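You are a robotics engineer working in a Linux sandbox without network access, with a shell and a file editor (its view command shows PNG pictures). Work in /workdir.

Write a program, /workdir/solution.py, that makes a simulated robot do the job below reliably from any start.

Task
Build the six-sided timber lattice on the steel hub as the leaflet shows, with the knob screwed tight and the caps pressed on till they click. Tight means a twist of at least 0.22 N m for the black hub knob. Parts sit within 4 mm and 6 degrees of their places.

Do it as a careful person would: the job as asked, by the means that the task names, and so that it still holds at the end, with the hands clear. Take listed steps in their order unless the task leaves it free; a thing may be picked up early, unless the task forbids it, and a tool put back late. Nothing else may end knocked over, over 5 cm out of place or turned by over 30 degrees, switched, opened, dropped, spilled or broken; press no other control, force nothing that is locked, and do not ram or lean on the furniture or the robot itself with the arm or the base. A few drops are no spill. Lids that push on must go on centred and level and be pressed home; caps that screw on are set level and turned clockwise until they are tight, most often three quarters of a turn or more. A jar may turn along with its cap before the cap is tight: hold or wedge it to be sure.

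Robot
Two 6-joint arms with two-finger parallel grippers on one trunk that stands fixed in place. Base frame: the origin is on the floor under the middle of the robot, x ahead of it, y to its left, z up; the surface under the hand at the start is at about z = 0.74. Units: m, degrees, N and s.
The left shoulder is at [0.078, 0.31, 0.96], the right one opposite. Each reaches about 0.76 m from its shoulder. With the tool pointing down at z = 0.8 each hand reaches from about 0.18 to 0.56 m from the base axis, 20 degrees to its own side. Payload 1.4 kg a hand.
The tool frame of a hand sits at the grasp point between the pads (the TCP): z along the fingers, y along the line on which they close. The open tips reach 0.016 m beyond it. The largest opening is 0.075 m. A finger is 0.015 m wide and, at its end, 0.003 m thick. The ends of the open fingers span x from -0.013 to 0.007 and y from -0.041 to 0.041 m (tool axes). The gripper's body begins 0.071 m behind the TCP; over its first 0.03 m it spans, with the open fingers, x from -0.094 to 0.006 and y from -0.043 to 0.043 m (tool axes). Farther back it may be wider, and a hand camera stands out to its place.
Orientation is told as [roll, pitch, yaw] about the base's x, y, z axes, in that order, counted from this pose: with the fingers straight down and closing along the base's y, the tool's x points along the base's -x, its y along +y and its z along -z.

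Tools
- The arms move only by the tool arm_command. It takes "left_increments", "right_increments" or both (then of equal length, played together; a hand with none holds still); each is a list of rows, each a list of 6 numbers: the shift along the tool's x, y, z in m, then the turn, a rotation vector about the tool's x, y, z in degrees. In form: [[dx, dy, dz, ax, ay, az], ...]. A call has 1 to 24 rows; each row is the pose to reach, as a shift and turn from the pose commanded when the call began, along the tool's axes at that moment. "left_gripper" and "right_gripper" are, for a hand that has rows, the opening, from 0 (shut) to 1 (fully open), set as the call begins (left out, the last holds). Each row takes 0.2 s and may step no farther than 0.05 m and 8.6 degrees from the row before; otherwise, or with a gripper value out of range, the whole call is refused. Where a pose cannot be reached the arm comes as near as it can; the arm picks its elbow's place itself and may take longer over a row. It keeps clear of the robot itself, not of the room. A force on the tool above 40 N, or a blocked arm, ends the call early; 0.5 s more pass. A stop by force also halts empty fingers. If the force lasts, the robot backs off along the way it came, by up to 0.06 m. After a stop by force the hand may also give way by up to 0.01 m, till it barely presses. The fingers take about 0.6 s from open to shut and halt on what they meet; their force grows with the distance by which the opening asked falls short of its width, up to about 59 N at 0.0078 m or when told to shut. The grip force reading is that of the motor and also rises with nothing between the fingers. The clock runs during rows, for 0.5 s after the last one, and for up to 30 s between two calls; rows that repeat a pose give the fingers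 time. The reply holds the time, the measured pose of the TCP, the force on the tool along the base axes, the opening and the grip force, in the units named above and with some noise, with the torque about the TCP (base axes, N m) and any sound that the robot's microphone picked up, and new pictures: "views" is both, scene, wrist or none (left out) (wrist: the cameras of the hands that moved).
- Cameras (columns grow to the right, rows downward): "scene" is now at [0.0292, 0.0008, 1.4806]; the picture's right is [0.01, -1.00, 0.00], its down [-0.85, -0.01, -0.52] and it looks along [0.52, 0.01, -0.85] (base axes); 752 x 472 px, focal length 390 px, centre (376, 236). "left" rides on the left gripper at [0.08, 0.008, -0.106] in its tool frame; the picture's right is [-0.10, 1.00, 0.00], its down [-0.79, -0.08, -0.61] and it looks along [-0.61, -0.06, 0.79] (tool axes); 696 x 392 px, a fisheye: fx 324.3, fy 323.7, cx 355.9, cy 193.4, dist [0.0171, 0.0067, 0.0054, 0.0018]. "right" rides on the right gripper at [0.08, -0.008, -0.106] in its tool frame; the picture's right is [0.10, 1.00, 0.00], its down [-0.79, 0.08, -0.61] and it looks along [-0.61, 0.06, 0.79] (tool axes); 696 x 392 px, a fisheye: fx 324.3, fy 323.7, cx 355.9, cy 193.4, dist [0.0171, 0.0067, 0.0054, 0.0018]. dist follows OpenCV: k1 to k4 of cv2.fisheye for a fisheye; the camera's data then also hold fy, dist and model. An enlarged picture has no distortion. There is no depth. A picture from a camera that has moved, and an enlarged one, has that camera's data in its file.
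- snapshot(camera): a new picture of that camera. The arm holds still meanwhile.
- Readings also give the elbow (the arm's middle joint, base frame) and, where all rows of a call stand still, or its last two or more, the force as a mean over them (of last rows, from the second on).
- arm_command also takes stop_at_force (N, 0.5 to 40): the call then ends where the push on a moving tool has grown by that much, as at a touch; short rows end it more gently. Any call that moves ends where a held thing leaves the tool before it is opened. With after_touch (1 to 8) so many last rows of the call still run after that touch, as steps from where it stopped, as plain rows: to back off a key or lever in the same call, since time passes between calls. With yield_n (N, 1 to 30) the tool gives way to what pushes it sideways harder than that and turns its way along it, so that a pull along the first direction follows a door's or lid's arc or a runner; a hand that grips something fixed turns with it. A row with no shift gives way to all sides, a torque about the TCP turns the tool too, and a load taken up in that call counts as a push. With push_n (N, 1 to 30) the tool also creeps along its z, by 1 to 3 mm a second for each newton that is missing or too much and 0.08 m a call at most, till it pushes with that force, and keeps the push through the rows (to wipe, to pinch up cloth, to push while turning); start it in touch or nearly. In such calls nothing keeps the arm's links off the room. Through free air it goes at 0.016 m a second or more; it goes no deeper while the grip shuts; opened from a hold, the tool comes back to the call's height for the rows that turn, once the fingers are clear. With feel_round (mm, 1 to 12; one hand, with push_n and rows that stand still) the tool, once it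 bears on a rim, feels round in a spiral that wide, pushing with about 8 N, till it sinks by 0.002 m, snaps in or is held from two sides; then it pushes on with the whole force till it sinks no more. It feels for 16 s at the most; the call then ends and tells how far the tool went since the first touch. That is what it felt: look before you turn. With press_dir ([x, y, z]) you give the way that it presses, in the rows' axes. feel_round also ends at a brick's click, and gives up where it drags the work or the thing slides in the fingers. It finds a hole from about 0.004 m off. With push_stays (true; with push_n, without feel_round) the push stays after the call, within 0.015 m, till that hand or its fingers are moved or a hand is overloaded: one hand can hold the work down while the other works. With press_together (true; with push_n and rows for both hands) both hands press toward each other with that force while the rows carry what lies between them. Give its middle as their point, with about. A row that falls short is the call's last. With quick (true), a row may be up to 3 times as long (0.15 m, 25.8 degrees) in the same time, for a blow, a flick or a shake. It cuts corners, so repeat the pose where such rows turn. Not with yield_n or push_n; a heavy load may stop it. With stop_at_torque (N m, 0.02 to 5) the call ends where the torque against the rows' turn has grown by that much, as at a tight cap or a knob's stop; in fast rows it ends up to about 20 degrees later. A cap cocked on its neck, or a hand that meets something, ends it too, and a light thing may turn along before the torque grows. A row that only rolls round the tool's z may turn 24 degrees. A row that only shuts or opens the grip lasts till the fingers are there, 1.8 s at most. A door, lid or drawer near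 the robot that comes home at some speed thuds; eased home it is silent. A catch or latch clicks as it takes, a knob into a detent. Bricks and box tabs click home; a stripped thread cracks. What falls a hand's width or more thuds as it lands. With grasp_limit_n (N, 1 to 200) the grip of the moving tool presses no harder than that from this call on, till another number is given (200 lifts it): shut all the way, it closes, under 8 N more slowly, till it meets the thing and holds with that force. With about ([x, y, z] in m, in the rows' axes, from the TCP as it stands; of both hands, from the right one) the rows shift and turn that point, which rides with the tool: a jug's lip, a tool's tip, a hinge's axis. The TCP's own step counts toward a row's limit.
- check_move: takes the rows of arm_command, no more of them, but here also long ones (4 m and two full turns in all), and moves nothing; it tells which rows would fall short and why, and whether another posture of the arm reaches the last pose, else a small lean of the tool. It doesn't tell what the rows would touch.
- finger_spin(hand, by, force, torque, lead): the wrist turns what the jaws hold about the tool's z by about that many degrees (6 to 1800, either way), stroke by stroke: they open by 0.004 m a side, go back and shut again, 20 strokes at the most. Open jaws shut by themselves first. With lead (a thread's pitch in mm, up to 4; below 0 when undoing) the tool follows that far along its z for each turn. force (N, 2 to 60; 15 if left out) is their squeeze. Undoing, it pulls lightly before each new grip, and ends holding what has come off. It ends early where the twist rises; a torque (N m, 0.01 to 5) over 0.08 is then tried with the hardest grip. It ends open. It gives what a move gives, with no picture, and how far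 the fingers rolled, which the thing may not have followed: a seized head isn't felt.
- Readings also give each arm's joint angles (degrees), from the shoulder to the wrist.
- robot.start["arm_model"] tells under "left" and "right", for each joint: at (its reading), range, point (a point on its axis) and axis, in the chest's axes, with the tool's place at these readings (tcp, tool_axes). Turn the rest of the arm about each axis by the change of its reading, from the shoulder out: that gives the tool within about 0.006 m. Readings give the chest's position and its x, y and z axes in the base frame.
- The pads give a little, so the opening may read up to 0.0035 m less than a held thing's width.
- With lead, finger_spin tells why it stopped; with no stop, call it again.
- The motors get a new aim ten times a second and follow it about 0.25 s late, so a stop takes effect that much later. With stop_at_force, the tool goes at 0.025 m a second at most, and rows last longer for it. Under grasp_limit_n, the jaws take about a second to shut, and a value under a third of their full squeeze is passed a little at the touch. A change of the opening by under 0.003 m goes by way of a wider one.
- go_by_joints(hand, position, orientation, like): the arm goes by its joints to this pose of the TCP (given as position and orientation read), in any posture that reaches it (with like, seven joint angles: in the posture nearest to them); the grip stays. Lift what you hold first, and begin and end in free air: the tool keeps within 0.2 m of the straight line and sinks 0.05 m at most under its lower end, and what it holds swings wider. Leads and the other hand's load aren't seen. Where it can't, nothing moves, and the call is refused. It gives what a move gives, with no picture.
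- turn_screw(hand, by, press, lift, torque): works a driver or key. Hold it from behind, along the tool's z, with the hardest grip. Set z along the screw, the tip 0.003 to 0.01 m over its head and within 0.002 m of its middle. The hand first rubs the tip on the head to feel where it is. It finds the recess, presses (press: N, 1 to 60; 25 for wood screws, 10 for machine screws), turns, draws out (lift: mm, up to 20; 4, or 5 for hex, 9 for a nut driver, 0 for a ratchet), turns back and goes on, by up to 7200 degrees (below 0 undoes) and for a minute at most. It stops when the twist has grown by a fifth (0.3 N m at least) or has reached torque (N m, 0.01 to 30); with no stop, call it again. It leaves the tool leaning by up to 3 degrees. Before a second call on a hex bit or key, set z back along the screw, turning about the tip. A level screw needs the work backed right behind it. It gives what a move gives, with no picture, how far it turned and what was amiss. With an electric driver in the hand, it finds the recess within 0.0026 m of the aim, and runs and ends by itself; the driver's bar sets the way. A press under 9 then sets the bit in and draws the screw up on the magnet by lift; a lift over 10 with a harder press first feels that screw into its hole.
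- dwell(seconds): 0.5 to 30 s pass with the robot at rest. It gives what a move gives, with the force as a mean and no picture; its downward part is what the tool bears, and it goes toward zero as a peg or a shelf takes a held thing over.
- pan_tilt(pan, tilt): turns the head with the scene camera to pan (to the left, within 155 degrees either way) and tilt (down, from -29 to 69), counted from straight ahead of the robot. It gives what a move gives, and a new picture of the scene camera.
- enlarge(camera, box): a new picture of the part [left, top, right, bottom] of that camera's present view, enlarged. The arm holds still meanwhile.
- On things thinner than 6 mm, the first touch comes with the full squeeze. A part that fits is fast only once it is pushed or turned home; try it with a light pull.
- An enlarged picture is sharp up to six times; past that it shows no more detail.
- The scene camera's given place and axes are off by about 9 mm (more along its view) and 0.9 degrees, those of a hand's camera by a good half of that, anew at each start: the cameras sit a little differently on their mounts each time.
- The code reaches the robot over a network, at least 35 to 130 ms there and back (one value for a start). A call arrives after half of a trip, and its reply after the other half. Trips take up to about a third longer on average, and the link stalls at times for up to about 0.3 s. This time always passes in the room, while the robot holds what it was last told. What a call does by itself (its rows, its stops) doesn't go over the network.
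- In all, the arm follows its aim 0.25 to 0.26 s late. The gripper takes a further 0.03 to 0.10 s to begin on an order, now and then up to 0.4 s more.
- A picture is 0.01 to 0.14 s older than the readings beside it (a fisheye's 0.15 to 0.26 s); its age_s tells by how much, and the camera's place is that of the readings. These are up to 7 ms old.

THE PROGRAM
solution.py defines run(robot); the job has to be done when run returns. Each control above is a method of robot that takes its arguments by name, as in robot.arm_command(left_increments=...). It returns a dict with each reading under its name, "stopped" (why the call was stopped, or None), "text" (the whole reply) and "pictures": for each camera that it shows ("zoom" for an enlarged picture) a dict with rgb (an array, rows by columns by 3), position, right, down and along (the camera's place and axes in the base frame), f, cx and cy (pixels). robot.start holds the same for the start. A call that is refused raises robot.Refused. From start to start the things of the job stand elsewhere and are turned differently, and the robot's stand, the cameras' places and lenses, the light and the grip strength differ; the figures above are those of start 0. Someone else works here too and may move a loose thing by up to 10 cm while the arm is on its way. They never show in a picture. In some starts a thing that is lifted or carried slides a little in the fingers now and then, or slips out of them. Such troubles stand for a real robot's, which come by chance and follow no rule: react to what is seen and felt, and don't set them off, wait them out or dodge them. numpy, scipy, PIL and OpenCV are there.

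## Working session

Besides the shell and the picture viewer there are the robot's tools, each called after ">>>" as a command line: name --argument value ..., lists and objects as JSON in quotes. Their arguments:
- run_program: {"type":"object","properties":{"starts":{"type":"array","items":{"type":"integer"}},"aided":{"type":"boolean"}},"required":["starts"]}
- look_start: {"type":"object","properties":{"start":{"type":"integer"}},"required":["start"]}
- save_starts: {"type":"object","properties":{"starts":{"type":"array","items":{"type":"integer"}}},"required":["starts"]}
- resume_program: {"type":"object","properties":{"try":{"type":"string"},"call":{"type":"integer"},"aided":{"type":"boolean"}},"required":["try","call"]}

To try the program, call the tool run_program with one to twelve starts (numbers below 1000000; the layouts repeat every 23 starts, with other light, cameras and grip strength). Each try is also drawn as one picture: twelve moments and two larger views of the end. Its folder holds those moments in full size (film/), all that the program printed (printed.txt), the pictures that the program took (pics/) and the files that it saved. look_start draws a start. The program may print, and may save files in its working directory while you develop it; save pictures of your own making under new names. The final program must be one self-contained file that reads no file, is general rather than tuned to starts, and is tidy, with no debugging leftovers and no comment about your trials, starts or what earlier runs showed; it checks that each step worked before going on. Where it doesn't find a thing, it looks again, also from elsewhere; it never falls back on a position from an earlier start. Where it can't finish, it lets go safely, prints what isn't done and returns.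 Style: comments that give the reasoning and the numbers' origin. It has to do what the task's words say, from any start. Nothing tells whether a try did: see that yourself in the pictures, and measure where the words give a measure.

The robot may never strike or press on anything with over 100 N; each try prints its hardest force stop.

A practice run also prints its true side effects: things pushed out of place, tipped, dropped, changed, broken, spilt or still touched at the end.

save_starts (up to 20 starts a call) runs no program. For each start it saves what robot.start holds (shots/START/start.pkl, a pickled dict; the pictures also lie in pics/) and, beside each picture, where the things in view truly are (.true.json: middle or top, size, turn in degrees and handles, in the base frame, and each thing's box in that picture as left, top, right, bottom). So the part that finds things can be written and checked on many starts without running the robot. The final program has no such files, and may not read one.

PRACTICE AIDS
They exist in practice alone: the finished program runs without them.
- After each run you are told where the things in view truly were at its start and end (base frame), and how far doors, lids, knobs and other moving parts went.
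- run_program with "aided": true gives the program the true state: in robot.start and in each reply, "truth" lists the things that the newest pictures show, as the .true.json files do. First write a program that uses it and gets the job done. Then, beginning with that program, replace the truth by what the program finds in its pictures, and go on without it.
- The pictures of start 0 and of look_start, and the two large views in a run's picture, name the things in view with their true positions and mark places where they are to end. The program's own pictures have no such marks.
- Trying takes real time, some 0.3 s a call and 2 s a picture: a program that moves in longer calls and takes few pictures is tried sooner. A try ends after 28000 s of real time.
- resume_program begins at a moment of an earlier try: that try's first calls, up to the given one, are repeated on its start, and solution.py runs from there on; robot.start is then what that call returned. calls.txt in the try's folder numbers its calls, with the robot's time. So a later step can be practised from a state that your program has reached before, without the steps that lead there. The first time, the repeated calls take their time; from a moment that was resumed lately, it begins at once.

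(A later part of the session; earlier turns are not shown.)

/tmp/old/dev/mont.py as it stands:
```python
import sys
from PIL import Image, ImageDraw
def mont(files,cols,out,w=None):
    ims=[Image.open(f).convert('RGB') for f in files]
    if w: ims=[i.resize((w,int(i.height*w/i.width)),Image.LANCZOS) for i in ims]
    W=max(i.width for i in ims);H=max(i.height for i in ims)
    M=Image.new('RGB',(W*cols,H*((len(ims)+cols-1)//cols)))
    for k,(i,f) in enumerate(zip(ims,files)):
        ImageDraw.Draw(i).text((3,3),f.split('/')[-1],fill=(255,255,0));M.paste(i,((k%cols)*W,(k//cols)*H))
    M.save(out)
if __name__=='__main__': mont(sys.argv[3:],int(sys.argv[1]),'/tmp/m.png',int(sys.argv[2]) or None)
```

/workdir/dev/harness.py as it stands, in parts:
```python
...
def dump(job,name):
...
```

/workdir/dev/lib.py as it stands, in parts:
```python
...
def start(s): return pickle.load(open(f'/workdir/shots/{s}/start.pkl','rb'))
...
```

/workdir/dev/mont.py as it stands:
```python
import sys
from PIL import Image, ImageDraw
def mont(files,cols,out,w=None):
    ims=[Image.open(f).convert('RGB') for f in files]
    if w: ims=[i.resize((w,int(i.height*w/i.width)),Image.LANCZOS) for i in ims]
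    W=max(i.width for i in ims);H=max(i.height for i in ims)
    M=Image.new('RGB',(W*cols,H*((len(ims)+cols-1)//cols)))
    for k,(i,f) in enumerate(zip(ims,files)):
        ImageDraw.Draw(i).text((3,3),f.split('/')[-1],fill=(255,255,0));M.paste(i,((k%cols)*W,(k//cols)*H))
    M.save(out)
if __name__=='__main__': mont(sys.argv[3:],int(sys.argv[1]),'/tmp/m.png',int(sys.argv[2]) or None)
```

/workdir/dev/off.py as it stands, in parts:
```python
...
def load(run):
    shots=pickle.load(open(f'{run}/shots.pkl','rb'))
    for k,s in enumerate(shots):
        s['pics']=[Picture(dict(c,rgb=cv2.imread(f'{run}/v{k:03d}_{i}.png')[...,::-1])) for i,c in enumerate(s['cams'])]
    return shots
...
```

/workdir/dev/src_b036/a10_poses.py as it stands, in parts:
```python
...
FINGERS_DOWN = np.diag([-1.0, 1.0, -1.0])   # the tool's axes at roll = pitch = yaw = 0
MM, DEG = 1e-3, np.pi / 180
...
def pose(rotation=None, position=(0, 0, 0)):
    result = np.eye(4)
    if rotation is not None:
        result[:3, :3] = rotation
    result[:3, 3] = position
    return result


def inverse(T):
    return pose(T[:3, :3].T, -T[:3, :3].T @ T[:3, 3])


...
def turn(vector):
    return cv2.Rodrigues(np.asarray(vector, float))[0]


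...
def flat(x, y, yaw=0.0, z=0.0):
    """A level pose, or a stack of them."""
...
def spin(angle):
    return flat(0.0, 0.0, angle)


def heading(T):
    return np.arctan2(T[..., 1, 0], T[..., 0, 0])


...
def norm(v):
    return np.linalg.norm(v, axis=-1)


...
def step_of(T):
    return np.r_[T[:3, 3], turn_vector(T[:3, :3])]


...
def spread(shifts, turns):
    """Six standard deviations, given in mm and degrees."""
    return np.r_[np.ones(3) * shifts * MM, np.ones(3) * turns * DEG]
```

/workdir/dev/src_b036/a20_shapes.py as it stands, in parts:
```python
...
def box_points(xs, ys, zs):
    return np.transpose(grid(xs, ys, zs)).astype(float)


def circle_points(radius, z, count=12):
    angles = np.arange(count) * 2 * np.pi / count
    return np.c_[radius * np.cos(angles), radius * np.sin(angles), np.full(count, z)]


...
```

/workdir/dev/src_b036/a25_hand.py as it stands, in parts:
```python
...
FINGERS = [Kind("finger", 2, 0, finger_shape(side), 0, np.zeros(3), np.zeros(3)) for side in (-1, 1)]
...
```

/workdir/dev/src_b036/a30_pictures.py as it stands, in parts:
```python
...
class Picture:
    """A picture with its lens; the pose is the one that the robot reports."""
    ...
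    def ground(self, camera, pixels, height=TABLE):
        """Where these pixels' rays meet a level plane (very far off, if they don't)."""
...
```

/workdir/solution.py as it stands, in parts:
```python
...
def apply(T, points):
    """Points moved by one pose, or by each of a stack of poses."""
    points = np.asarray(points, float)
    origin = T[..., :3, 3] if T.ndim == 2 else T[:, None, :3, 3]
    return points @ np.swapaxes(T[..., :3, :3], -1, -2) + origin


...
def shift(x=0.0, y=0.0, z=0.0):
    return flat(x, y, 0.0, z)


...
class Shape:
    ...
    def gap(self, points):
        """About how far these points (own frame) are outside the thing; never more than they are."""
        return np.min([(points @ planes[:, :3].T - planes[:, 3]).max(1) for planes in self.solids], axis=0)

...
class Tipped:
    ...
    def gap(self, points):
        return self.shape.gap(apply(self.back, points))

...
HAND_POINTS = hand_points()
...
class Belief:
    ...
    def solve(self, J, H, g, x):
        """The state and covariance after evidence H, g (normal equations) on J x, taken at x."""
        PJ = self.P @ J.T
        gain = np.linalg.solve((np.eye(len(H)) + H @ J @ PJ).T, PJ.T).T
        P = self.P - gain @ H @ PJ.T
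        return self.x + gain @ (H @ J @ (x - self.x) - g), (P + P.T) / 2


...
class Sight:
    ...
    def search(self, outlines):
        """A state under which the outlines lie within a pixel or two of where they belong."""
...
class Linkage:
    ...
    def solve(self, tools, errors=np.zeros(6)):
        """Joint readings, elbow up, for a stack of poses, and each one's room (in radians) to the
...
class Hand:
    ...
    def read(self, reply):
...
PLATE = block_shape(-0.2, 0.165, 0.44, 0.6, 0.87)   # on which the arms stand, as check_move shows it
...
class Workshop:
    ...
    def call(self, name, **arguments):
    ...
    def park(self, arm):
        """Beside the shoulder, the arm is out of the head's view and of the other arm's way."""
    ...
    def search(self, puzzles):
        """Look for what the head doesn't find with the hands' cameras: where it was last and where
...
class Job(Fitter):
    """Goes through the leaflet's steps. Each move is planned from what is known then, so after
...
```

View /tmp/m.png

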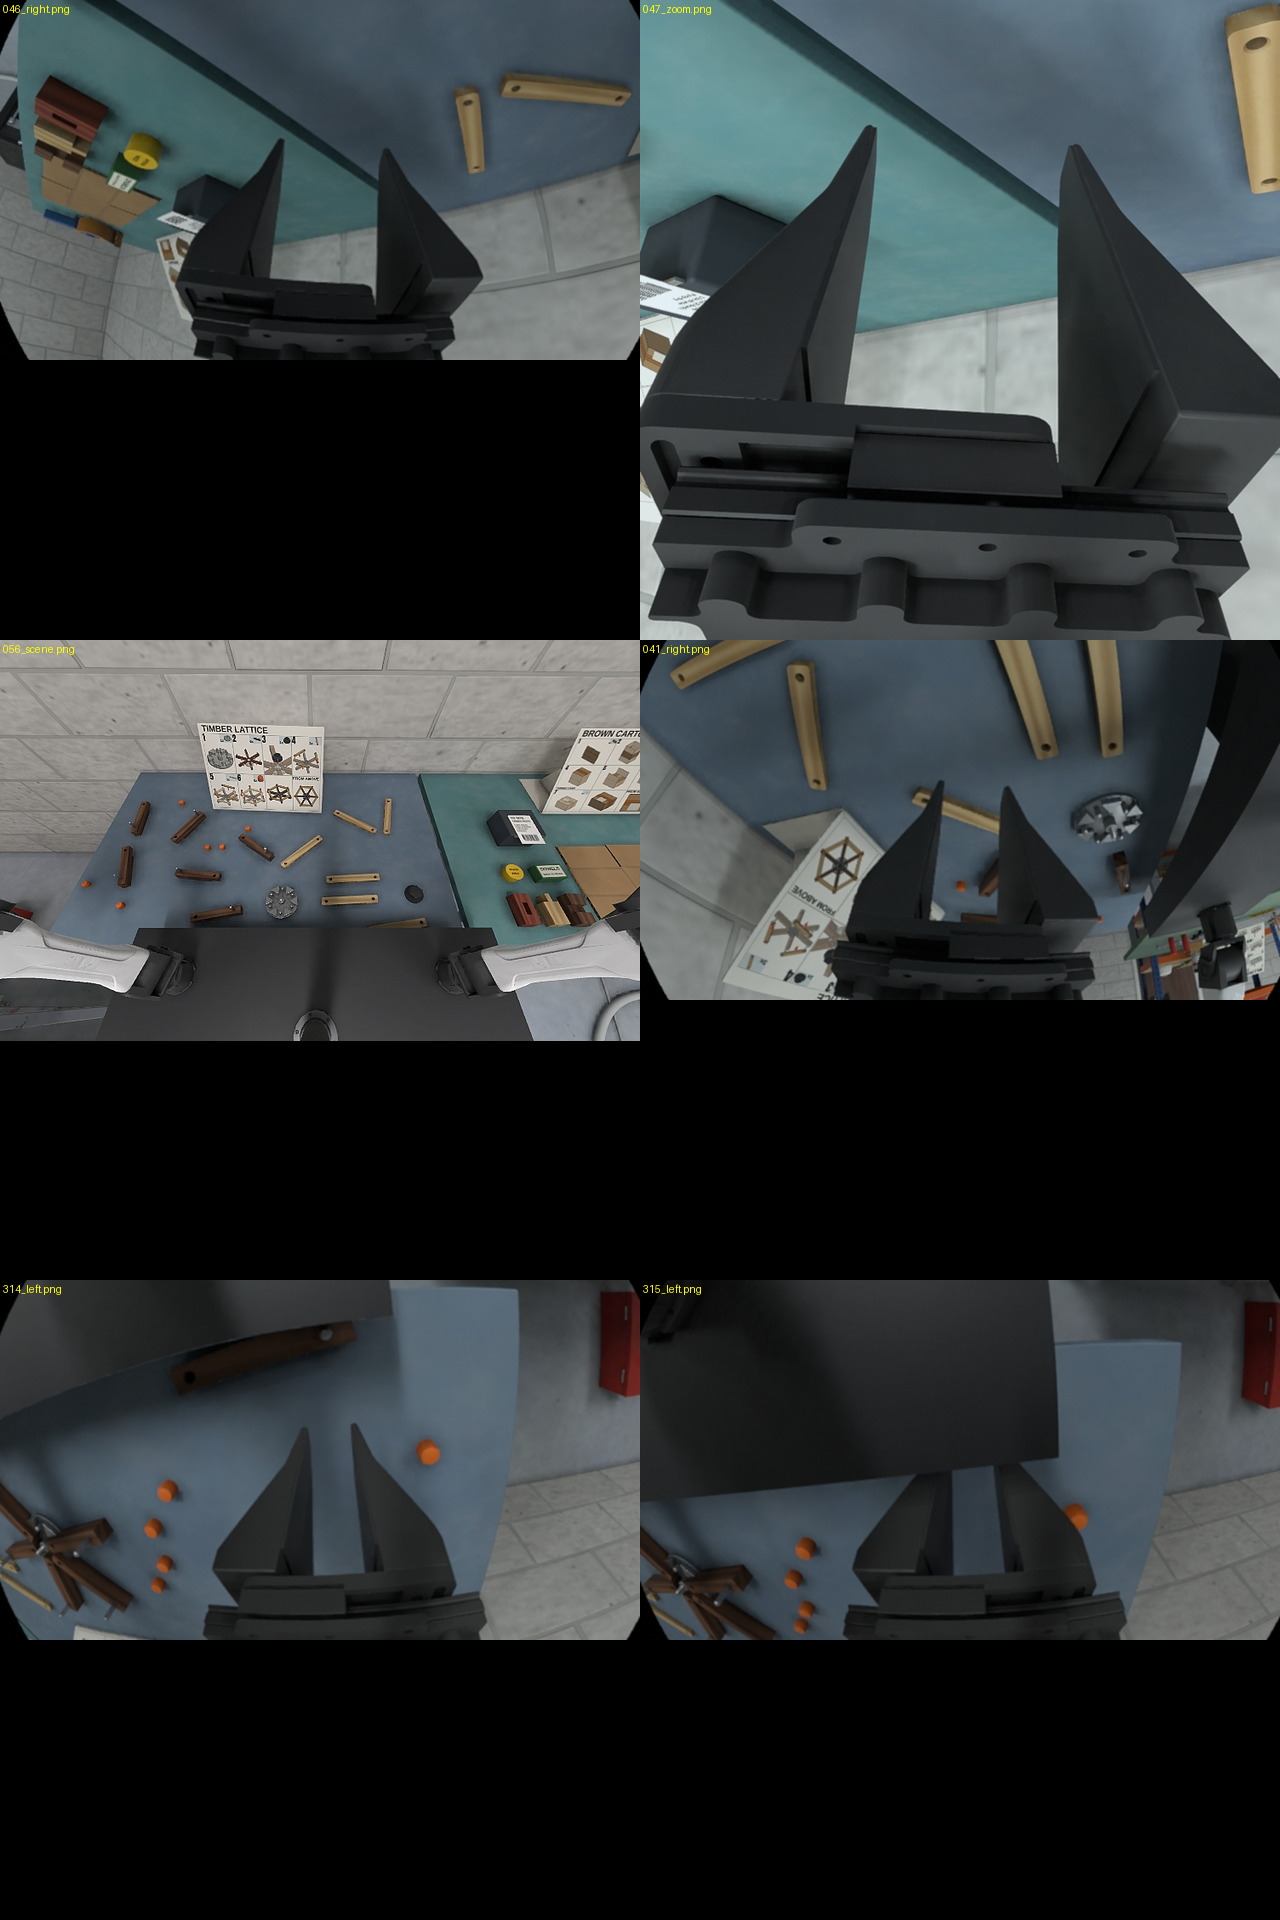

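```bash
cd /workdir; P=runs/037_start13/pics; ls $P/*scene.png | xargs -n1 basename | tr '\n' ' '; python3 - <<'E'
import json,glob,numpy as np
for f in sorted(glob.glob('runs/037_start13/pics/*_right.json'))[-12:]:
    d=json.load(open(f));print(f[-14:],d['position'],d['along'],d['right'])
E
python3 dev/mont.py 3 520 $P/607_scene.png $P/647_right.png $P/652_right.png $P/654_right.png $P/655_right.png $P/662_scene.png $P/665_left.png $P/670_right.png $P/671_right.png; ls $P/*.png | sort -t/ -k4 -n | tail -3
```

```text
000_scene.png 005_scene.png 056_scene.png 288_scene.png 534_scene.png 607_scene.png 662_scene.png 599_right.json [0.521, -0.1479, 0.8475] [-0.2039, 0.8737, -0.4416] [-0.975, -0.2218, 0.0114]
604_right.json [0.5277, -0.1961, 0.9186] [-0.2038, 0.8732, -0.4427] [-0.975, -0.2219, 0.0113]
632_right.json [0.4858, -0.2946, 0.8898] [0.4153, 0.7849, -0.46] [-0.8794, 0.4759, 0.0181]
633_right.json [0.5127, -0.2514, 0.8528] [0.416, 0.7839, -0.461] [-0.881, 0.4731, 0.0095]
640_right.json [0.3906, -0.2628, 0.9289] [0.6347, 0.6066, -0.4787] [-0.6822, 0.7308, 0.0216]
642_right.json [0.3611, -0.2254, 0.8848] [0.6253, 0.6154, -0.4799] [-0.6875, 0.7254, 0.0343]
647_right.json [0.3655, -0.227, 0.8595] [0.6225, 0.625, -0.4711] [-0.6946, 0.7185, 0.0353]
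652_right.json [0.3276, -0.2575, 0.9291] [0.6224, 0.6266, -0.4689] [-0.6944, 0.7186, 0.0385]
654_right.json [0.219, -0.3016, 0.9637] [0.0882, 0.0863, -0.9923] [-0.1704, 0.9829, 0.0704]
655_right.json [0.2185, -0.3, 0.9256] [0.087, 0.0915, -0.992] [-0.1696, 0.9826, 0.0756]
670_right.json [0.239, -0.232, 0.9656] [0.0997, 0.0413, -0.9942] [0.2145, 0.9747, 0.062]
671_right.json [0.191, -0.2187, 0.9283] [0.0987, 0.0388, -0.9944] [0.2083, 0.9763, 0.0588]
runs/037_start13/pics/666_zoom.png
runs/037_start13/pics/670_right.png
runs/037_start13/pics/671_right.png
```

View /tmp/m.png

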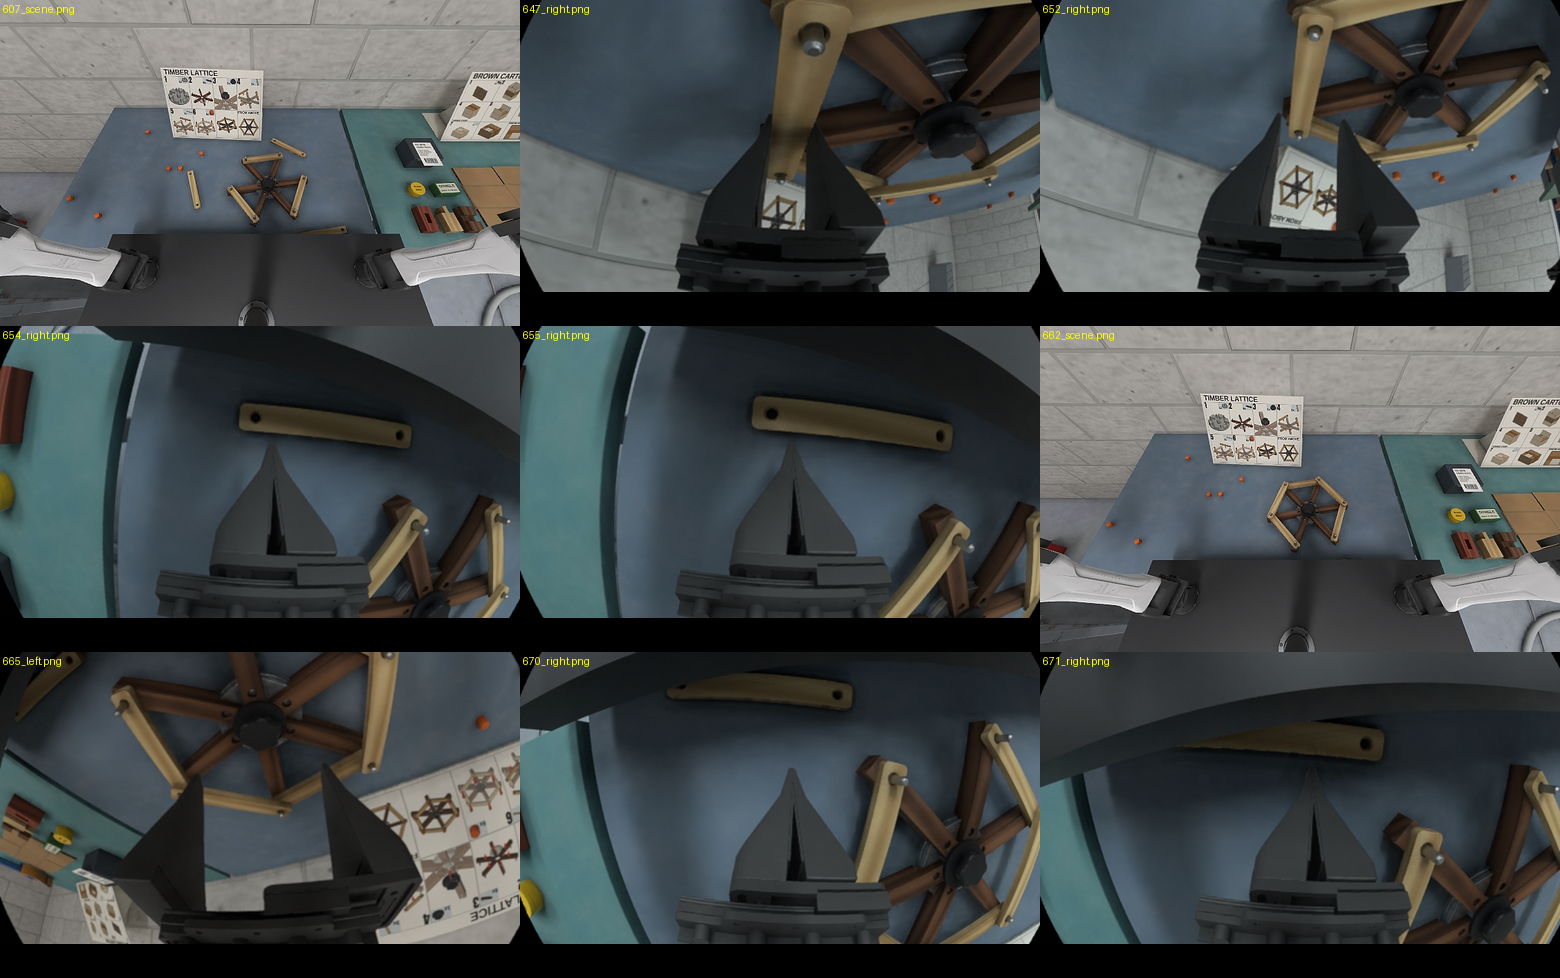

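```bash
cd /workdir; cp -r src dev/src_b037; cat src/a10_poses.py | sed -n 5,112p | grep -v '^$'; cat > dev/probe2.py <<'E'
def run(robot):
    import pickle
    job=Job(robot);rng=np.random.default_rng(int(abs(robot.start['pictures']['scene']['f'])*100)+int(1e4*robot.start['left_position'][0]));probe=[]
    for arm in job.arms: job.park(arm)
    for arm in job.arms:
        s=arm.side
        job.call('go_by_joints',hand=arm.name,position=[.36,s*.3,.88],orientation=[0,0,0])
        base=flat(.36,s*.3,0,.88)@pose(FINGERS_DOWN);n=0
        while n<150:
            y=s*rng.uniform(-.1,.52);z=rng.choice([.755,.755,.77,.79,.82,.86,.9])
            R=spin(rng.uniform(-np.pi,np.pi))[:3,:3]@turn(rng.choice([0,rng.uniform(-40,40)])*DEG*X)@turn(-rng.choice([0,rng.uniform(-35,60)],p=[.3,.7])*DEG*Y)@FINGERS_DOWN
            Ts=np.array([pose(R,(x,y,z)) for x in np.r_[.36,np.arange(23)*-.01+.32]])
            room=arm.linkage.solve(Ts)[1];k=np.argmin(np.r_[room>3*DEG,False])
            if k<16: continue
            n+=1;Ts=Ts[:k]
            rows=[(step_of(inverse(base)@T)/spread(1000,1)).tolist() for T in Ts]
            try: probe.append((arm.name,Ts,robot.check_move(**{arm.name+'_increments':rows})['text']))
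            except robot.Refused as e: print(e)
        probe.append((arm.name,arm.reading,'base'))
        job.call('go_by_joints',hand=arm.name,position=[.12,s*.58,1.0],orientation=[0,0,s*60])
    pickle.dump(probe,open('probe.pkl','wb'))
E
cat src/a*.py src/b*.py dev/probe2.py > solution.py
```

```text
X, Y, UP = np.eye(3)
FINGERS_DOWN = np.diag([-1.0, 1.0, -1.0])   # the tool's axes at roll = pitch = yaw = 0
MM, DEG = 1e-3, np.pi / 180
RANDOM = np.random.default_rng(0)   # for the searches that go by sampling
def pose(rotation=None, position=(0, 0, 0)):
    result = np.eye(4)
    if rotation is not None:
        result[:3, :3] = rotation
    result[:3, 3] = position
    return result
def inverse(T):
    return pose(T[:3, :3].T, -T[:3, :3].T @ T[:3, 3])
def apply(T, points):
    """Points moved by one pose, or by each of a stack of poses."""
    points = np.asarray(points, float)
    origin = T[..., :3, 3] if T.ndim == 2 else T[:, None, :3, 3]
    return points @ np.swapaxes(T[..., :3, :3], -1, -2) + origin
def turn(vector):
    return cv2.Rodrigues(np.asarray(vector, float))[0]
def turn_vector(rotation):
    return Rotation.from_matrix(rotation).as_rotvec()
def flat(x, y, yaw=0.0, z=0.0):
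    """A level pose, or a stack of them."""
    x, y, yaw, z = np.broadcast_arrays(x, y, yaw, z)
    result = np.tile(np.eye(4), x.shape + (1, 1))
    result[..., 0, 0] = result[..., 1, 1] = np.cos(yaw)
    result[..., 1, 0], result[..., 0, 1] = np.sin(yaw), -np.sin(yaw)
    result[..., :3, 3] = np.stack([x, y, z], -1)
    return result
def shift(x=0.0, y=0.0, z=0.0):
    return flat(x, y, 0.0, z)
def spin(angle):
    return flat(0.0, 0.0, angle)
def heading(T):
    return np.arctan2(T[..., 1, 0], T[..., 0, 0])
def lean_of(T):
    return np.arccos(np.clip(T[2, 2], -1, 1))
def wrap(angle, period=2 * np.pi):
    return (angle + period / 2) % period - period / 2
def unit(v):
    v = np.asarray(v, float)
    return v / np.maximum(np.linalg.norm(v, axis=-1, keepdims=True), 1e-12)
def norm(v):
    return np.linalg.norm(v, axis=-1)
def ramp(value, low, high):
    return np.clip((value - low) / (high - low), 0, 1)
def grid(*axes):
    """All combinations of these values, as one array for each axis."""
    return [values.ravel() for values in np.meshgrid(*axes, indexing="ij")]
def stepped(step):
    """The pose of a shift step[:3] and a turn step[3:]."""
    return pose(turn(step[3:]), step[:3])
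def step_of(T):
    return np.r_[T[:3, 3], turn_vector(T[:3, :3])]
def between(a, b, part):
    """The pose that far on the straight way from a to b."""
    return a @ stepped(part * step_of(inverse(a) @ b))
def twist(T):
    """Turns a small step along T's own axes into one along and about the base's axes."""
    result = np.zeros((6, 6))
    result[:3, :3] = result[3:, 3:] = T[:3, :3]
    result[:3, 3:] = np.cross(T[:3, 3], T[:3, :3].T).T
    return result
def spread(shifts, turns):
    """Six standard deviations, given in mm and degrees."""
    return np.r_[np.ones(3) * shifts * MM, np.ones(3) * turns * DEG]
```

>>> run_program --starts '[12,13,17]' --aided true

```text
start 12: the program ran to its end; ended at 36 s after 307 calls; force stops 0; side effects: none; picture: runs/038_start12/film.png
truly, at the start (base frame, m): steel hub middle [0.464, -0.047, 0.76], turned -72.0 degrees; dark spoke middle [0.175, 0.352, 0.77], turned 97.0 degrees; dark spoke middle [0.523, 0.467, 0.77], turned -76.0 degrees; dark spoke middle [0.29, 0.346, 0.77], turned -63.0 degrees; dark spoke middle [0.385, 0.477, 0.77], turned -24.0 degrees; dark spoke middle [0.556, 0.096, 0.77], turned -92.0 degrees; dark spoke middle [0.607, 0.329, 0.77], turned -64.0 degrees; pale lath middle [0.179, -0.347, 0.745], turned -93.0 degrees; pale lath middle [0.272, -0.302, 0.745], turned -90.0 degrees; pale lath middle [0.302, -0.009, 0.745], turned -97.0 degrees; pale lath middle [0.435, -0.378, 0.745], turned -98.0 degrees; pale lath middle [0.359, -0.313, 0.745], turned -86.0 degrees; pale lath middle [0.483, -0.193, 0.745], turned 169.0 degrees; orange pin cap middle [0.279, 0.478, 0.748], turned 30.0 degrees; orange pin cap middle [0.29, 0.223, 0.748], turned 161.0 degrees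; orange pin cap middle [0.338, 0.18, 0.748], turned 10.0 degrees
truly, at the end (base frame, m): steel hub middle [0.464, -0.047, 0.76], turned -72.0 degrees; dark spoke middle [0.175, 0.352, 0.77], turned 97.0 degrees; dark spoke middle [0.523, 0.467, 0.77], turned -76.0 degrees; dark spoke middle [0.29, 0.346, 0.77], turned -63.0 degrees; dark spoke middle [0.385, 0.477, 0.77], turned -24.0 degrees; dark spoke middle [0.556, 0.096, 0.77], turned -92.0 degrees; dark spoke middle [0.607, 0.329, 0.77], turned -64.0 degrees; pale lath middle [0.179, -0.347, 0.745], turned -93.0 degrees; pale lath middle [0.272, -0.302, 0.745], turned -90.0 degrees; pale lath middle [0.302, -0.009, 0.745], turned -97.0 degrees; pale lath middle [0.435, -0.378, 0.745], turned -98.0 degrees; pale lath middle [0.359, -0.313, 0.745], turned -86.0 degrees; pale lath middle [0.483, -0.193, 0.745], turned 169.0 degrees; orange pin cap middle [0.279, 0.478, 0.748], turned 30.0 degrees; orange pin cap middle [0.29, 0.223, 0.748], turned 161.0 degrees; orange pin cap middle [0.338, 0.18, 0.748], turned 10.0 degrees

start 13: the program ran to its end; ended at 41 s after 307 calls; force stops 0; side effects: none; picture: runs/038_start13/film.png
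truly, at the start (base frame, m): steel hub middle [0.263, 0.107, 0.76], turned -61.0 degrees; dark spoke middle [0.452, 0.21, 0.77], turned -125.0 degrees; dark spoke middle [0.347, 0.379, 0.77], turned 84.0 degrees; dark spoke middle [0.379, 0.626, 0.77], turned -162.0 degrees; dark spoke middle [0.579, 0.654, 0.77], turned -174.0 degrees; dark spoke middle [0.223, 0.292, 0.77], turned -79.0 degrees; dark spoke middle [0.536, 0.465, 0.77], turned -28.0 degrees; pale lath middle [0.19, -0.236, 0.745], turned -82.0 degrees; pale lath middle [0.441, 0.051, 0.745], turned -48.0 degrees; pale lath middle [0.268, -0.102, 0.745], turned -87.0 degrees; pale lath middle [0.34, -0.117, 0.745], turned -86.0 degrees; pale lath middle [0.597, -0.268, 0.745], turned 169.0 degrees; pale lath middle [0.569, -0.141, 0.745], turned -122.0 degrees; orange pin cap middle [0.252, 0.593, 0.748], turned -166.0 degrees; orange pin cap middle [0.32, 0.731, 0.748], turned -36.0 degrees; orange pin cap middle [0.659, 0.531, 0.748], turned 161.0 degrees
truly, at the end (base frame, m): steel hub middle [0.263, 0.107, 0.76], turned -61.0 degrees; dark spoke middle [0.452, 0.21, 0.77], turned -125.0 degrees; dark spoke middle [0.347, 0.379, 0.77], turned 84.0 degrees; dark spoke middle [0.379, 0.626, 0.77], turned -162.0 degrees; dark spoke middle [0.579, 0.654, 0.77], turned -174.0 degrees; dark spoke middle [0.223, 0.292, 0.77], turned -79.0 degrees; dark spoke middle [0.536, 0.465, 0.77], turned -28.0 degrees; pale lath middle [0.19, -0.236, 0.745], turned -82.0 degrees; pale lath middle [0.441, 0.051, 0.745], turned -48.0 degrees; pale lath middle [0.268, -0.102, 0.745], turned -87.0 degrees; pale lath middle [0.34, -0.117, 0.745], turned -86.0 degrees; pale lath middle [0.597, -0.268, 0.745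], turned 169.0 degrees; pale lath middle [0.569, -0.141, 0.745], turned -122.0 degrees; orange pin cap middle [0.252, 0.593, 0.748], turned -166.0 degrees; orange pin cap middle [0.32, 0.731, 0.748], turned -36.0 degrees; orange pin cap middle [0.659, 0.531, 0.748], turned 161.0 degrees

start 17: the program ran to its end; ended at 61 s after 308 calls; force stops 0; side effects: none; picture: runs/038_start17/film.png
truly, at the start (base frame, m): steel hub middle [0.475, -0.07, 0.76], turned 147.0 degrees; dark spoke middle [0.201, 0.261, 0.77], turned -86.0 degrees; dark spoke middle [0.315, 0.143, 0.77], turned 12.0 degrees; dark spoke middle [0.312, 0.309, 0.77], turned -86.0 degrees; dark spoke middle [0.261, 0.287, 0.77], turned -83.0 degrees; dark spoke middle [0.29, 0.467, 0.77], turned 88.0 degrees; dark spoke middle [0.661, 0.285, 0.77], turned -5.0 degrees; pale lath middle [0.196, -0.38, 0.745], turned -80.0 degrees; pale lath middle [0.262, -0.303, 0.745], turned -93.0 degrees; pale lath middle [0.333, -0.566, 0.745], turned 170.0 degrees; pale lath middle [0.291, -0.152, 0.745], turned 5.0 degrees; pale lath middle [0.385, -0.299, 0.745], turned -133.0 degrees; pale lath middle [0.554, -0.368, 0.745], turned -87.0 degrees; orange pin cap middle [0.436, 0.311, 0.748], turned 73.0 degrees; orange pin cap middle [0.199, 0.366, 0.748], turned -119.0 degrees; orange pin cap middle [0.511, 0.158, 0.748], turned -103.0 degrees
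truly, at the end (base frame, m): steel hub middle [0.475, -0.07, 0.76], turned 147.0 degrees; dark spoke middle [0.201, 0.261, 0.77], turned -86.0 degrees; dark spoke middle [0.315, 0.143, 0.77], turned 12.0 degrees; dark spoke middle [0.312, 0.309, 0.77], turned -86.0 degrees; dark spoke middle [0.261, 0.287, 0.77], turned -83.0 degrees; dark spoke middle [0.29, 0.467, 0.77], turned 88.0 degrees; dark spoke middle [0.661, 0.285, 0.77], turned -5.0 degrees; pale lath middle [0.196, -0.38, 0.745], turned -80.0 degrees; pale lath middle [0.262, -0.303, 0.745], turned -93.0 degrees; pale lath middle [0.333, -0.566, 0.745], turned 170.0 degrees; pale lath middle [0.291, -0.152, 0.745], turned 5.0 degrees; pale lath middle [0.385, -0.299, 0.745], turned -133.0 degrees; pale lath middle [0.554, -0.368, 0.745], turned -87.0 degrees; orange pin cap middle [0.436, 0.311, 0.748], turned 73.0 degrees; orange pin cap middle [0.199, 0.366, 0.748], turned -119.0 degrees; orange pin cap middle [0.511, 0.158, 0.748], turned -103.0 degrees
```

```bash
cd /workdir; cp dev/final_037.py solution.py; cd dev; cat > t_plate.py <<'E'
import pickle,glob,re,collections
exec(''.join(open(f).read() for f in sorted(glob.glob('../src/[ab]*.py'))))
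np.set_printoptions(precision=1,suppress=True,linewidth=200)
D=[];why=collections.Counter()
for f in glob.glob('../runs/038*/probe.pkl')+glob.glob('../runs/008*/probe.pkl'):
    for h,Ts,t in pickle.load(open(f,'rb')):
        if t=='base': continue
        Ts=np.array(Ts)
        m=re.search(r'\(row (\d+): (.*?); short by ([\d.]+) m and ([\d.]+)',t)
        why[m.group(2) if m else t[:40]]+=1
        if not m: D.append((h,Ts[-1],0,0));continue
        k=int(m.group(1))-1
        if 'body' in m.group(2) and k>0: D.append((h,Ts[k],1,Ts[k-1][0,3]-Ts[k][0,3],float(m.group(3))))
if __name__=='__main__':
    print(why)
    B=[d for d in D if d[2]]
    print(np.percentile([d[4]*1e3 for d in B if d[3]<.015],[0,10,25,50,75,90,100]))
    def pts(T,o=.075): return apply(T,HAND_POINTS[:,:3]+np.outer(HAND_POINTS[:,3]*o,Y))
    g=np.array([PLATE.gap(pts(shift(d[3]/2)@d[1])).min() for d in B])*1e3
    print(len(B),np.percentile(g,[0,5,25,50,75,95,100]))
    import matplotlib;matplotlib.use('Agg')
E
PYTHONPATH=$PYTHONPATH:. python3 t_plate.py 2>&1 | tail -8; python3 -c "
import pickle
d=pickle.load(open('../shots/0/start.pkl','rb'));print(d['arm_model']['left'])"
```

```text
Counter({"the arm would meet the robot's body": 1229, 'every row is in reach': 276, 'the arm would meet the other arm': 63, 'joint 4 at its end (1 is at the shoulder)': 25, "the arm can't take that pose from this posture": 19, 'joint 6 at its end (1 is at the shoulder)': 8})
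[ 3.  4.  6.  8. 11. 12. 14.]
1229 [-48.7 -23.6 -15.   -7.3  -1.7  14.   54.3]
Traceback (most recent call last):
  File "/workdir/dev/t_plate.py", line 21, in <module>
    import matplotlib;matplotlib.use('Agg')
    ^^^^^^^^^^^^^^^^^
ModuleNotFoundError: No module named 'matplotlib'
{'at': [-28.63, 5.13, 0.0, 92.03, 82.33, 90.3, -28.45], 'range': [[-148.0, 173.0], [-88.0, 118.0], [0.0, 0.0], [2.0, 175.0], [-88.0, 88.0], [2.0, 178.0], [-118.0, 118.0]], 'point': [[0.06, 0.3, -0.0409], [0.0776, 0.3096, 0.0], [0.0776, 0.3096, 0.0], [0.0983, 0.3209, 0.2629], [0.3182, 0.4409, 0.2919], [0.3535, 0.4602, 0.2183], [0.319, 0.4416, 0.1826]], 'axis': [[0.0, 0.0, -1.0], [-0.4792, 0.8777, 0.0], [0.0, 0.0, 0.0], [-0.4792, 0.8777, 0.0], [-0.4792, 0.8777, 0.0], [0.8777, 0.4792, 0.0089], [-0.0053, -0.0089, 0.9999]], 'slides': [False, False, False, False, False, False, False], 'tcp': [0.2757, 0.4426, 0.0514], 'tool_axes': [[-1.0, -0.0031, -0.0053], [-0.0032, 1.0, 0.0089], [0.0053, 0.0089, -0.9999]]}
```

```bash
cd /workdir/dev; sed -i '/matplotlib/d' t_plate.py; cat > t_plate2.py <<'E'
from t_plate import *
B=[d for d in D if d[2] and d[3]<.015]
# boundary pose
T=np.array([shift(d[3]/2)@d[1] for d in B])
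for lo,hi in((0.75,.76),(.765,.775),(.785,.795),(.81,.83),(.85,.87),(.89,.91)):
    sel=[t for t in T if lo<t[2,3]<hi and t[2,2]<-.9999 and abs(t[1,3])<.35]
    rows=sorted((round(heading(t@pose(FINGERS_DOWN))/DEG),round(t[0,3]*1e3)) for t in sel)
    print(lo,sorted(rows,key=lambda r:abs(r[0])))
E
python3 t_plate2.py; cd ..; python3 - <<'E'
exec(''.join(open(f).read() for f in sorted(__import__('glob').glob('src/[ab]*.py'))))
import json
from PIL import Image
def P(f):
    d=json.load(open(f+'.json'));d['rgb']=np.array(Image.open(f+'.png').convert('RGB'));return Picture(d)
k=752/640
for f,px in (('runs/037_start13/pics/056_scene',[(138*k,288*k),(491*k,288*k)]),('runs/037_start12/pics/315_left',[((1058-640)*696/640,(1457-1280)*696/640),(0,(1502-1280)*696/640)]),('runs/037_start12/pics/314_left',[(392*696/640,(1316-1280)*696/640)])):
    p=P(f)
    for z in (.85,.87,.88,.89,.9): print(f[-9:],z,np.round(p.ground(p.pose,np.array(px),z)[:,:2],3).tolist())
E
```

```text
0.75 [(0, 165), (1, 205), (-10, 205), (10, 205), (11, 205), (-20, 185), (27, 195), (-29, 195), (-31, 195), (37, 205), (42, 205), (43, 205), (52, 215), (-57, 215), (-60, 215), (62, 215), (-68, 225), (81, 225), (-84, 225), (84, 225), (85, 225), (-88, 225), (94, 235), (-95, 235), (-100, 235), (103, 245), (-119, 265), (-132, 265), (-150, 275), (-150, 275), (-152, 275), (-159, 275)]
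0.765 [(-4, 175), (36, 205), (36, 205), (-54, 215), (56, 215), (74, 225), (-105, 245), (-109, 255), (126, 265), (-148, 275)]
0.785 [(0, 165), (3, 175), (-16, 195), (21, 195), (24, 195), (-28, 195), (-36, 205), (-37, 205), (-44, 205), (-46, 205), (64, 215), (65, 215), (-66, 225), (66, 225), (74, 225), (81, 225), (-85, 225), (85, 225), (-107, 245), (-113, 255), (-124, 265), (-125, 265), (126, 265), (150, 275)]
0.81 [(-3, 215), (3, 175), (-11, 175), (12, 175), (-15, 185), (26, 195), (-32, 195), (-35, 195), (44, 205), (47, 205), (-54, 205), (75, 215), (-76, 215), (-87, 215), (90, 215), (97, 225), (-104, 225), (-104, 225), (109, 235), (-113, 235), (130, 235), (139, 235)]
0.85 [(0, 165), (-14, 195), (14, 215), (-25, 185), (-26, 185), (-47, 195), (48, 195), (50, 195), (-52, 195), (-52, 195), (61, 205), (-67, 205), (78, 205), (81, 205), (-84, 205), (-109, 205), (-109, 205), (-110, 205), (152, 195)]
0.89 [(1, 205), (-5, 205), (16, 195), (-37, 145), (46, 175), (-51, 165), (63, 165), (-105, 195)]
056_scene 0.85 [[0.162, 0.46], [0.161, -0.435]]
056_scene 0.87 [[0.158, 0.445], [0.157, -0.421]]
056_scene 0.88 [[0.156, 0.438], [0.155, -0.414]]
056_scene 0.89 [[0.154, 0.431], [0.153, -0.407]]
056_scene 0.9 [[0.152, 0.424], [0.15, -0.4]]
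/315_left 0.85 [[0.173, 0.433], [0.178, 0.146]]
/315_left 0.87 [[0.164, 0.429], [0.169, 0.199]]
/315_left 0.88 [[0.16, 0.427], [0.164, 0.226]]
/315_left 0.89 [[0.156, 0.425], [0.159, 0.252]]
/315_left 0.9 [[0.151, 0.422], [0.154, 0.279]]
/314_left 0.85 [[0.164, 0.431]]
/314_left 0.87 [[0.166, 0.428]]
/314_left 0.88 [[0.166, 0.427]]
/314_left 0.89 [[0.167, 0.425]]
/314_left 0.9 [[0.168, 0.424]]
```

```bash
cd /workdir/dev; cat > t_plate3.py <<'E'
from t_plate import *
from scipy.optimize import least_squares
B=[d for d in D if d[2]]
T=np.array([shift(d[3]/2)@d[1] for d in B]);w=np.array([.01/d[3] for d in B]);side=np.array([1 if d[0]=='left' else -1 for d in B])
F=np.array([d[1] for d in D if not d[2]]);fs=np.array([1 if d[0]=='left' else -1 for d in D if not d[2]])
S0=np.array([(-44,0,-100,45),(-44,0,-140,35),(-44,0,-185,35),(80,10,-106,20),(-44,40,-75,25),(0,38,5,8),(-60,45,-45,20),(-10,45,-45,20),(30,0,-110,15)],float)
def gap(p,T,side,each=False):
    xf,hw,zb,zt,fr=p[:5];S=p[5:].reshape(-1,4);S=np.vstack([S,S*(1,-1,1,1)])
    P=apply(T,S[:,:3]*MM)/MM
    q=np.stack([P[...,0]-xf,abs(P[...,1])-hw,np.maximum(zb-P[...,2],P[...,2]-zt)],-1)
    d=norm(np.maximum(q,0))+np.minimum(q.max(-1),0)
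    q=np.stack([np.hypot(P[...,0]-60,abs(P[...,1])-300)-fr,np.maximum(890-P[...,2],P[...,2]-1000)],-1)
    e=norm(np.maximum(q,0))+np.minimum(q.max(-1),0)
    d=np.c_[d-S[:,3],e-S[:,3]]
    return d if each else d.min(1)
p0=np.r_[155,420,870,893,45,S0.ravel()];sg=np.r_[.5,5,10,1,10,np.full(S0.size,8)]
def res(p): return np.r_[gap(p,T,side)*w/3,np.minimum(gap(p,F,fs),0)/3,(p-p0)/sg]
r=least_squares(res,p0,loss='soft_l1');p=r.x
print(p[:5]);print(p[5:].reshape(-1,4));g=gap(p,T,side);print(np.percentile(g[w>.9],[0,1,5,25,50,75,95,99,100]),np.percentile(gap(p,F,fs),[0,1,5]))
k=gap(p,T,side,1).argmin(1);n=len(S0);print(np.bincount(k%n+n*(k>=2*n)))
for i in np.argsort(-g)[:12]: print('%.0f'%g[i],T[i][:3,3]*1e3,T[i][:3,2],T[i][:3,0])
E
python3 t_plate3.py
```

```text
[234.5 494.  859.2 888.2  46.1]
[[ -53.1   -0.   -88.8   -0.4]
 [ -36.8   41.4 -125.8   -8.2]
 [  19.5  -12.7 -161.4   -6.1]
 [  68.2   29.  -116.   -11.8]
 [ -26.5   23.8  -93.3   -5.4]
 [   2.     0.6    6.6    5.4]
 [ -53.3   48.2  -55.9  -11.5]
 [  -3.4   -4.   -39.5    0.7]
 [  22.5   29.3 -112.2   -8. ]]
[-13.   -7.7  -5.3  -1.3  -0.    1.4   7.1  12.1  18.6] [-11.1  -2.6  -0.5]
[207 101  39  42 141 223  21 196 256   0   0   1   1   0   0   0   0   1]
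19 [ 255.  -232.4  900. ] [ 0.7  0.3 -0.7] [-0.6 -0.3 -0.7]
18 [ 255.  -279.8  900. ] [ 0.6 -0.2 -0.8] [-0.7  0.2 -0.6]
18 [195.  277.2 755. ] [-0.7 -0.1 -0.8] [ 0.   1.  -0.2]
17 [295.   79.4 755. ] [ 0.4 -0.2 -0.9] [ 0.8 -0.3  0.5]
15 [295.   14.9 755. ] [ 0.3 -0.1 -0.9] [-0.9  0.3 -0.4]
15 [170. 531. 757.] [-0.   0.4 -0.9] [ 0.  -0.9 -0.4]
15 [ 155.  -462.4  755. ] [-0.2  0.6 -0.8] [-1.   0.1  0.3]
14 [290.  318.9 757. ] [ 0.2  0.  -1. ] [-1.  -0.  -0.2]
14 [295.  -30.3 755. ] [ 0.4 -0.1 -0.9] [-0.9  0.3 -0.4]
14 [310. 326. 770.] [ 0.4 -0.  -0.9] [-0.9  0.1 -0.4]
13 [190.  552.1 757. ] [ 0.   0.3 -1. ] [-0.  -1.  -0.3]
13 [ 285.  -449.3  755. ] [ 0.3 -0.2 -1. ] [-0.8  0.5 -0.3]
```

```bash
cd /workdir/dev; cat > t_plate4.py <<'E'
src=open('t_plate3.py').read().split('p0=')[0];exec(src)
S0=np.array([(-44,0,-100,45),(-44,0,-135,45),(-44,0,-175,45),(70,10,-106,20),(-44,40,-80,25),(0,38,5,8),(-60,45,-45,20),(-10,45,-45,20),(10,0,-110,25)],float)
def rob(r): return np.sign(r)*np.sqrt(2*(np.sqrt(1+r*r)-1))
for zb in (800,850,875):
    p0=np.r_[152,420,zb,893,45,S0.ravel()];sg=np.r_[.1,5,20,1,10,np.full(S0.size,8)]
    def res(p): return np.r_[rob(gap(p,T,side)*w/3),rob(np.minimum(gap(p,F,fs),0)/3),(p-p0)/sg]
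    r=least_squares(res,p0);p=r.x
    print(r.cost,p[:5]);print(np.round(p[5:].reshape(-1,4)).astype(int).tolist());g=gap(p,T,side);print(np.percentile(g[w>.9],[0,1,5,25,50,75,95,99,100]),np.percentile(gap(p,F,fs),[0,1,5]))
    k=gap(p,T,side,1).argmin(1);n=len(S0);print(np.bincount(k%n+n*(k>=2*n)))
for i in np.argsort(-g)[:8]: print('%.0f'%g[i],T[i][:3,3]*1e3,T[i][:3,2],T[i][:3,0])
E
OMP_NUM_THREADS=1 python3 t_plate4.py
```

```text
1354.8272004043286 [152.1 428.1 777.6 881.7  51.4]
[[-39, 10, -76, 50], [-48, 0, -131, 30], [-39, 0, -170, 31], [102, 18, -129, 2], [-41, 50, -77, 25], [2, 41, 6, 10], [-96, 66, -63, 3], [5, 57, -45, 10], [0, 5, -100, 16]]
[-21.1 -18.7 -10.9  -1.8   1.3   4.6   8.9  14.   26.7] [-23.6 -18.1  -8.7]
[ 31   1  16 185  89 280 140 350  10   2   0   1  91   9   4   1  19]
1386.4671245487873 [152.1 427.7 788.1 880.6  51.2]
[[-90, 62, -68, 9], [-50, 0, -142, 33], [-31, 0, -171, 25], [98, 18, -130, 5], [-26, 39, -75, 34], [7, 43, 10, 7], [-46, 35, -34, 14], [11, 63, -30, 2], [0, -4, -99, 16]]
[-21.  -17.5  -9.7  -1.8   1.1   4.6   9.3  14.1  25.1] [-21.8 -17.6  -8.1]
[162   4  12 187 142 205  30 335  19   2   0   0  95  14   5   0  17]
1691.4022304252069 [152.1 430.6 830.5 883.1  49. ]
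[[-24, 40, -76, 34], [-85, 45, -97, 21], [72, -5, -150, 23], [116, 29, -76, -16], [-85, 65, -72, 9], [18, 75, 29, -15], [-71, 63, -13, -14], [6, 63, -35, 7], [-5, 0, -112, 20]]
[-40.1 -16.6  -9.2  -2.7   1.3   5.5  14.5  21.4  29.7] [-25.2 -11.   -6.2]
[212  54 185 148 113  53  38 290  11  13   0  41  48   2   0   0  21]
66 [340.  -85.4 755. ] [ 0.7  0.1 -0.7] [ 0.6 -0.7  0.5]
30 [305.  -72.5 755. ] [ 0.8 -0.4 -0.5] [-0.6 -0.3 -0.7]
24 [285.  212.5 755. ] [ 0.8  0.2 -0.6] [-0.6 -0.2 -0.8]
24 [ 175.  -338.8  790. ] [-0.3  0.5 -0.8] [-0.9  0.1  0.4]
23 [ 165.  -441.4  820. ] [-0.3  0.1 -0.9] [-0.9  0.2  0.3]
23 [ 210.  -315.8  850. ] [-0.2  0.  -1. ] [-1.   0.1  0.2]
22 [175.  191.6 770. ] [-0.5 -0.2 -0.8] [-0.8 -0.3  0.5]
22 [ 175.  -236.9  770. ] [-0.5  0.2 -0.9] [-0.8  0.3  0.5]
```

```bash
cd /workdir/dev; cat > t_plate5.py <<'E'
from t_plate import *
B=[d for d in D if d[2] and abs(d[1][1,3])<.34]
T=np.array([shift(d[3]/2)@d[1] for d in B]);w=np.array([.01/d[3] for d in B])
def edges(c,step=3):
    h=ConvexHull(c);E={tuple(sorted((s[i],s[i-1]))) for s in h.simplices for i in range(3)}
    return np.vstack([np.linspace(c[a],c[b],2+int(norm(c[a]-c[b])/step)) for a,b in E])
FING=np.vstack([edges(c/MM+(0,s*37.5,0)) for s,k in zip((-1,1),FINGERS) for c in k.shape.corners])
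def hand(p):
    palm=edges(box_points((p['x0'],p['x1']),(-p['hy'],p['hy']),(p['z0'],p['z1'])))
    wr=np.vstack([circle_points(p['r'],z,16)+(-44,0,0) for z in np.arange(p['z1'],-215,-4)])
    return np.vstack([FING,palm,wr]),np.r_[np.zeros(len(FING)),np.ones(len(palm)),np.full(len(wr),2)]
def err(p,who=False):
    H,k=hand(p);P=apply(T,H*MM)/MM
    x=np.where((P[...,2]>p['zb'])&(P[...,2]<p['zt'])&(abs(P[...,1])<430),P[...,0],400)
    return (x.min(1)-p['xf'],k[x.argmin(1)]) if who else x.min(1)-p['xf']
p=dict(xf=160,zb=840,zt=887,x0=-94,x1=8,hy=60,z0=-71,z1=-100,r=35)
loss=lambda p:np.log1p((err(p)*w/4)**2).mean()
best=loss(p)
for st in (16,8,4,4,2,2):
    for k in p:
        for s in (st,-st):
            while True:
                q=dict(p);q[k]+=s;l=loss(q)
                if l<best-1e-4: p,best=q,l
                else: break
print(p,best);e,k=err(p,1);print(np.percentile(e,[0,1,5,25,50,75,90,95,99,100]),np.bincount(k.astype(int)))
for i in np.r_[np.argsort(-e)[:60:5],np.argsort(e)[:5]]: print('%.0f'%e[i],k[i],T[i][:3,3]*1e3,T[i][:3,2],T[i][:3,0])
E
time OMP_NUM_THREADS=1 python3 t_plate5.py
```

```text
Traceback (most recent call last):
  File "/workdir/dev/t_plate5.py", line 23, in <module>
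    q=dict(p);q[k]+=s;l=loss(q)
                        ~~~~^^^
  File "/workdir/dev/t_plate5.py", line 17, in <lambda>
    loss=lambda p:np.log1p((err(p)*w/4)**2).mean()
                            ~~~^^^
  File "/workdir/dev/t_plate5.py", line 13, in err
    H,k=hand(p);P=apply(T,H*MM)/MM
        ~~~~^^^
  File "/workdir/dev/t_plate5.py", line 9, in hand
    palm=edges(box_points((p['x0'],p['x1']),(-p['hy'],p['hy']),(p['z0'],p['z1'])))
  File "/workdir/dev/t_plate5.py", line 5, in edges
    h=ConvexHull(c);E={tuple(sorted((s[i],s[i-1]))) for s in h.simplices for i in range(3)}
  File "scipy/spatial/_qhull.pyx", line 2492, in scipy.spatial._qhull.ConvexHull.__init__
  File "scipy/spatial/_qhull.pyx", line 356, in scipy.spatial._qhull._Qhull.__init__
scipy.spatial._qhull.QhullError: QH6154 Qhull precision error: Initial simplex is flat (facet 1 is coplanar with the interior point)

While executing:  | qhull i Qt
Options selected for Qhull 2020.2.r 2020/08/31:
  run-id 905404359  incidence  Qtriangulate  _pre-merge  _zero-centrum
  _max-width 66  Error-roundoff 1.7e-13  _one-merge 1.2e-12  _near-inside 6e-12
  Visible-distance 3.5e-13  U-max-coplanar 3.5e-13  Width-outside 6.9e-13
  _wide-facet 2.1e-12  _maxoutside 1.4e-12

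precision problems (corrected unless 'Q0' or an error)
      2 degenerate hyperplanes recomputed with gaussian elimination
      2 nearly singular or axis-parallel hyperplanes
      2 zero divisors during back substitute
      3 zero divisors during gaussian elimination

The input to qhull appears to be less than 3 dimensional, or a
computation has overflowed.

Qhull could not construct a clearly convex simplex from points:
- p2(v4):   -22     0 -1.2e+02
- p1(v3):   -22     0 -1.6e+02
- p4(v2):    44     0 -1.2e+02
- p0(v1):   -22     0 -1.2e+02

The center point is coplanar with a facet, or a vertex is coplanar
with a neighboring facet.  The maximum round off error for
computing distances is 1.7e-13.  The center point, facets and distances
to the center point are as follows:

center point     -5.5        0   -132.2

facet p1 p4 p0 distance=    0
facet p2 p4 p0 distance=    0
facet p2 p1 p0 distance=  -16
facet p2 p1 p4 distance=    0

These points either have a maximum or minimum x-coordinate, or
they maximize the determinant for k coordinates.  Trial points
are first selected from points that maximize a coordinate.

The min and max coordinates for each dimension are:
  0:       -22        44  difference=   66
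  1:         0         0  difference=    0
  2:      -160  -2.225e-308  difference=  160

If the input should be full dimensional, you have several options that
may determine an initial simplex:
  - use 'QJ'  to joggle the input and make it full dimensional
  - use 'QbB' to scale the points to the unit cube
  - use 'QR0' to randomly rotate the input for different maximum points
  - use 'Qs'  to search all points for the initial simplex
  - use 'En'  to specify a maximum roundoff error less than 1.7e-13.
  - trace execution with 'T3' to see the determinant for each point.

If the input is lower dimensional:
  - use 'QJ' to joggle the input and make it full dimensional
  - use 'Qbk:0Bk:0' to delete coordinate k from the input.  You should
    pick the coordinate with the least range.  The hull will have the
    correct topology.
  - determine the flat containing the points, rotate the points
    into a coordinate plane, and delete the other coordinates.
  - add one or more points to make the input full dimensional.


real	0m4.275s
user	0m3.658s
sys	0m0.602s
```

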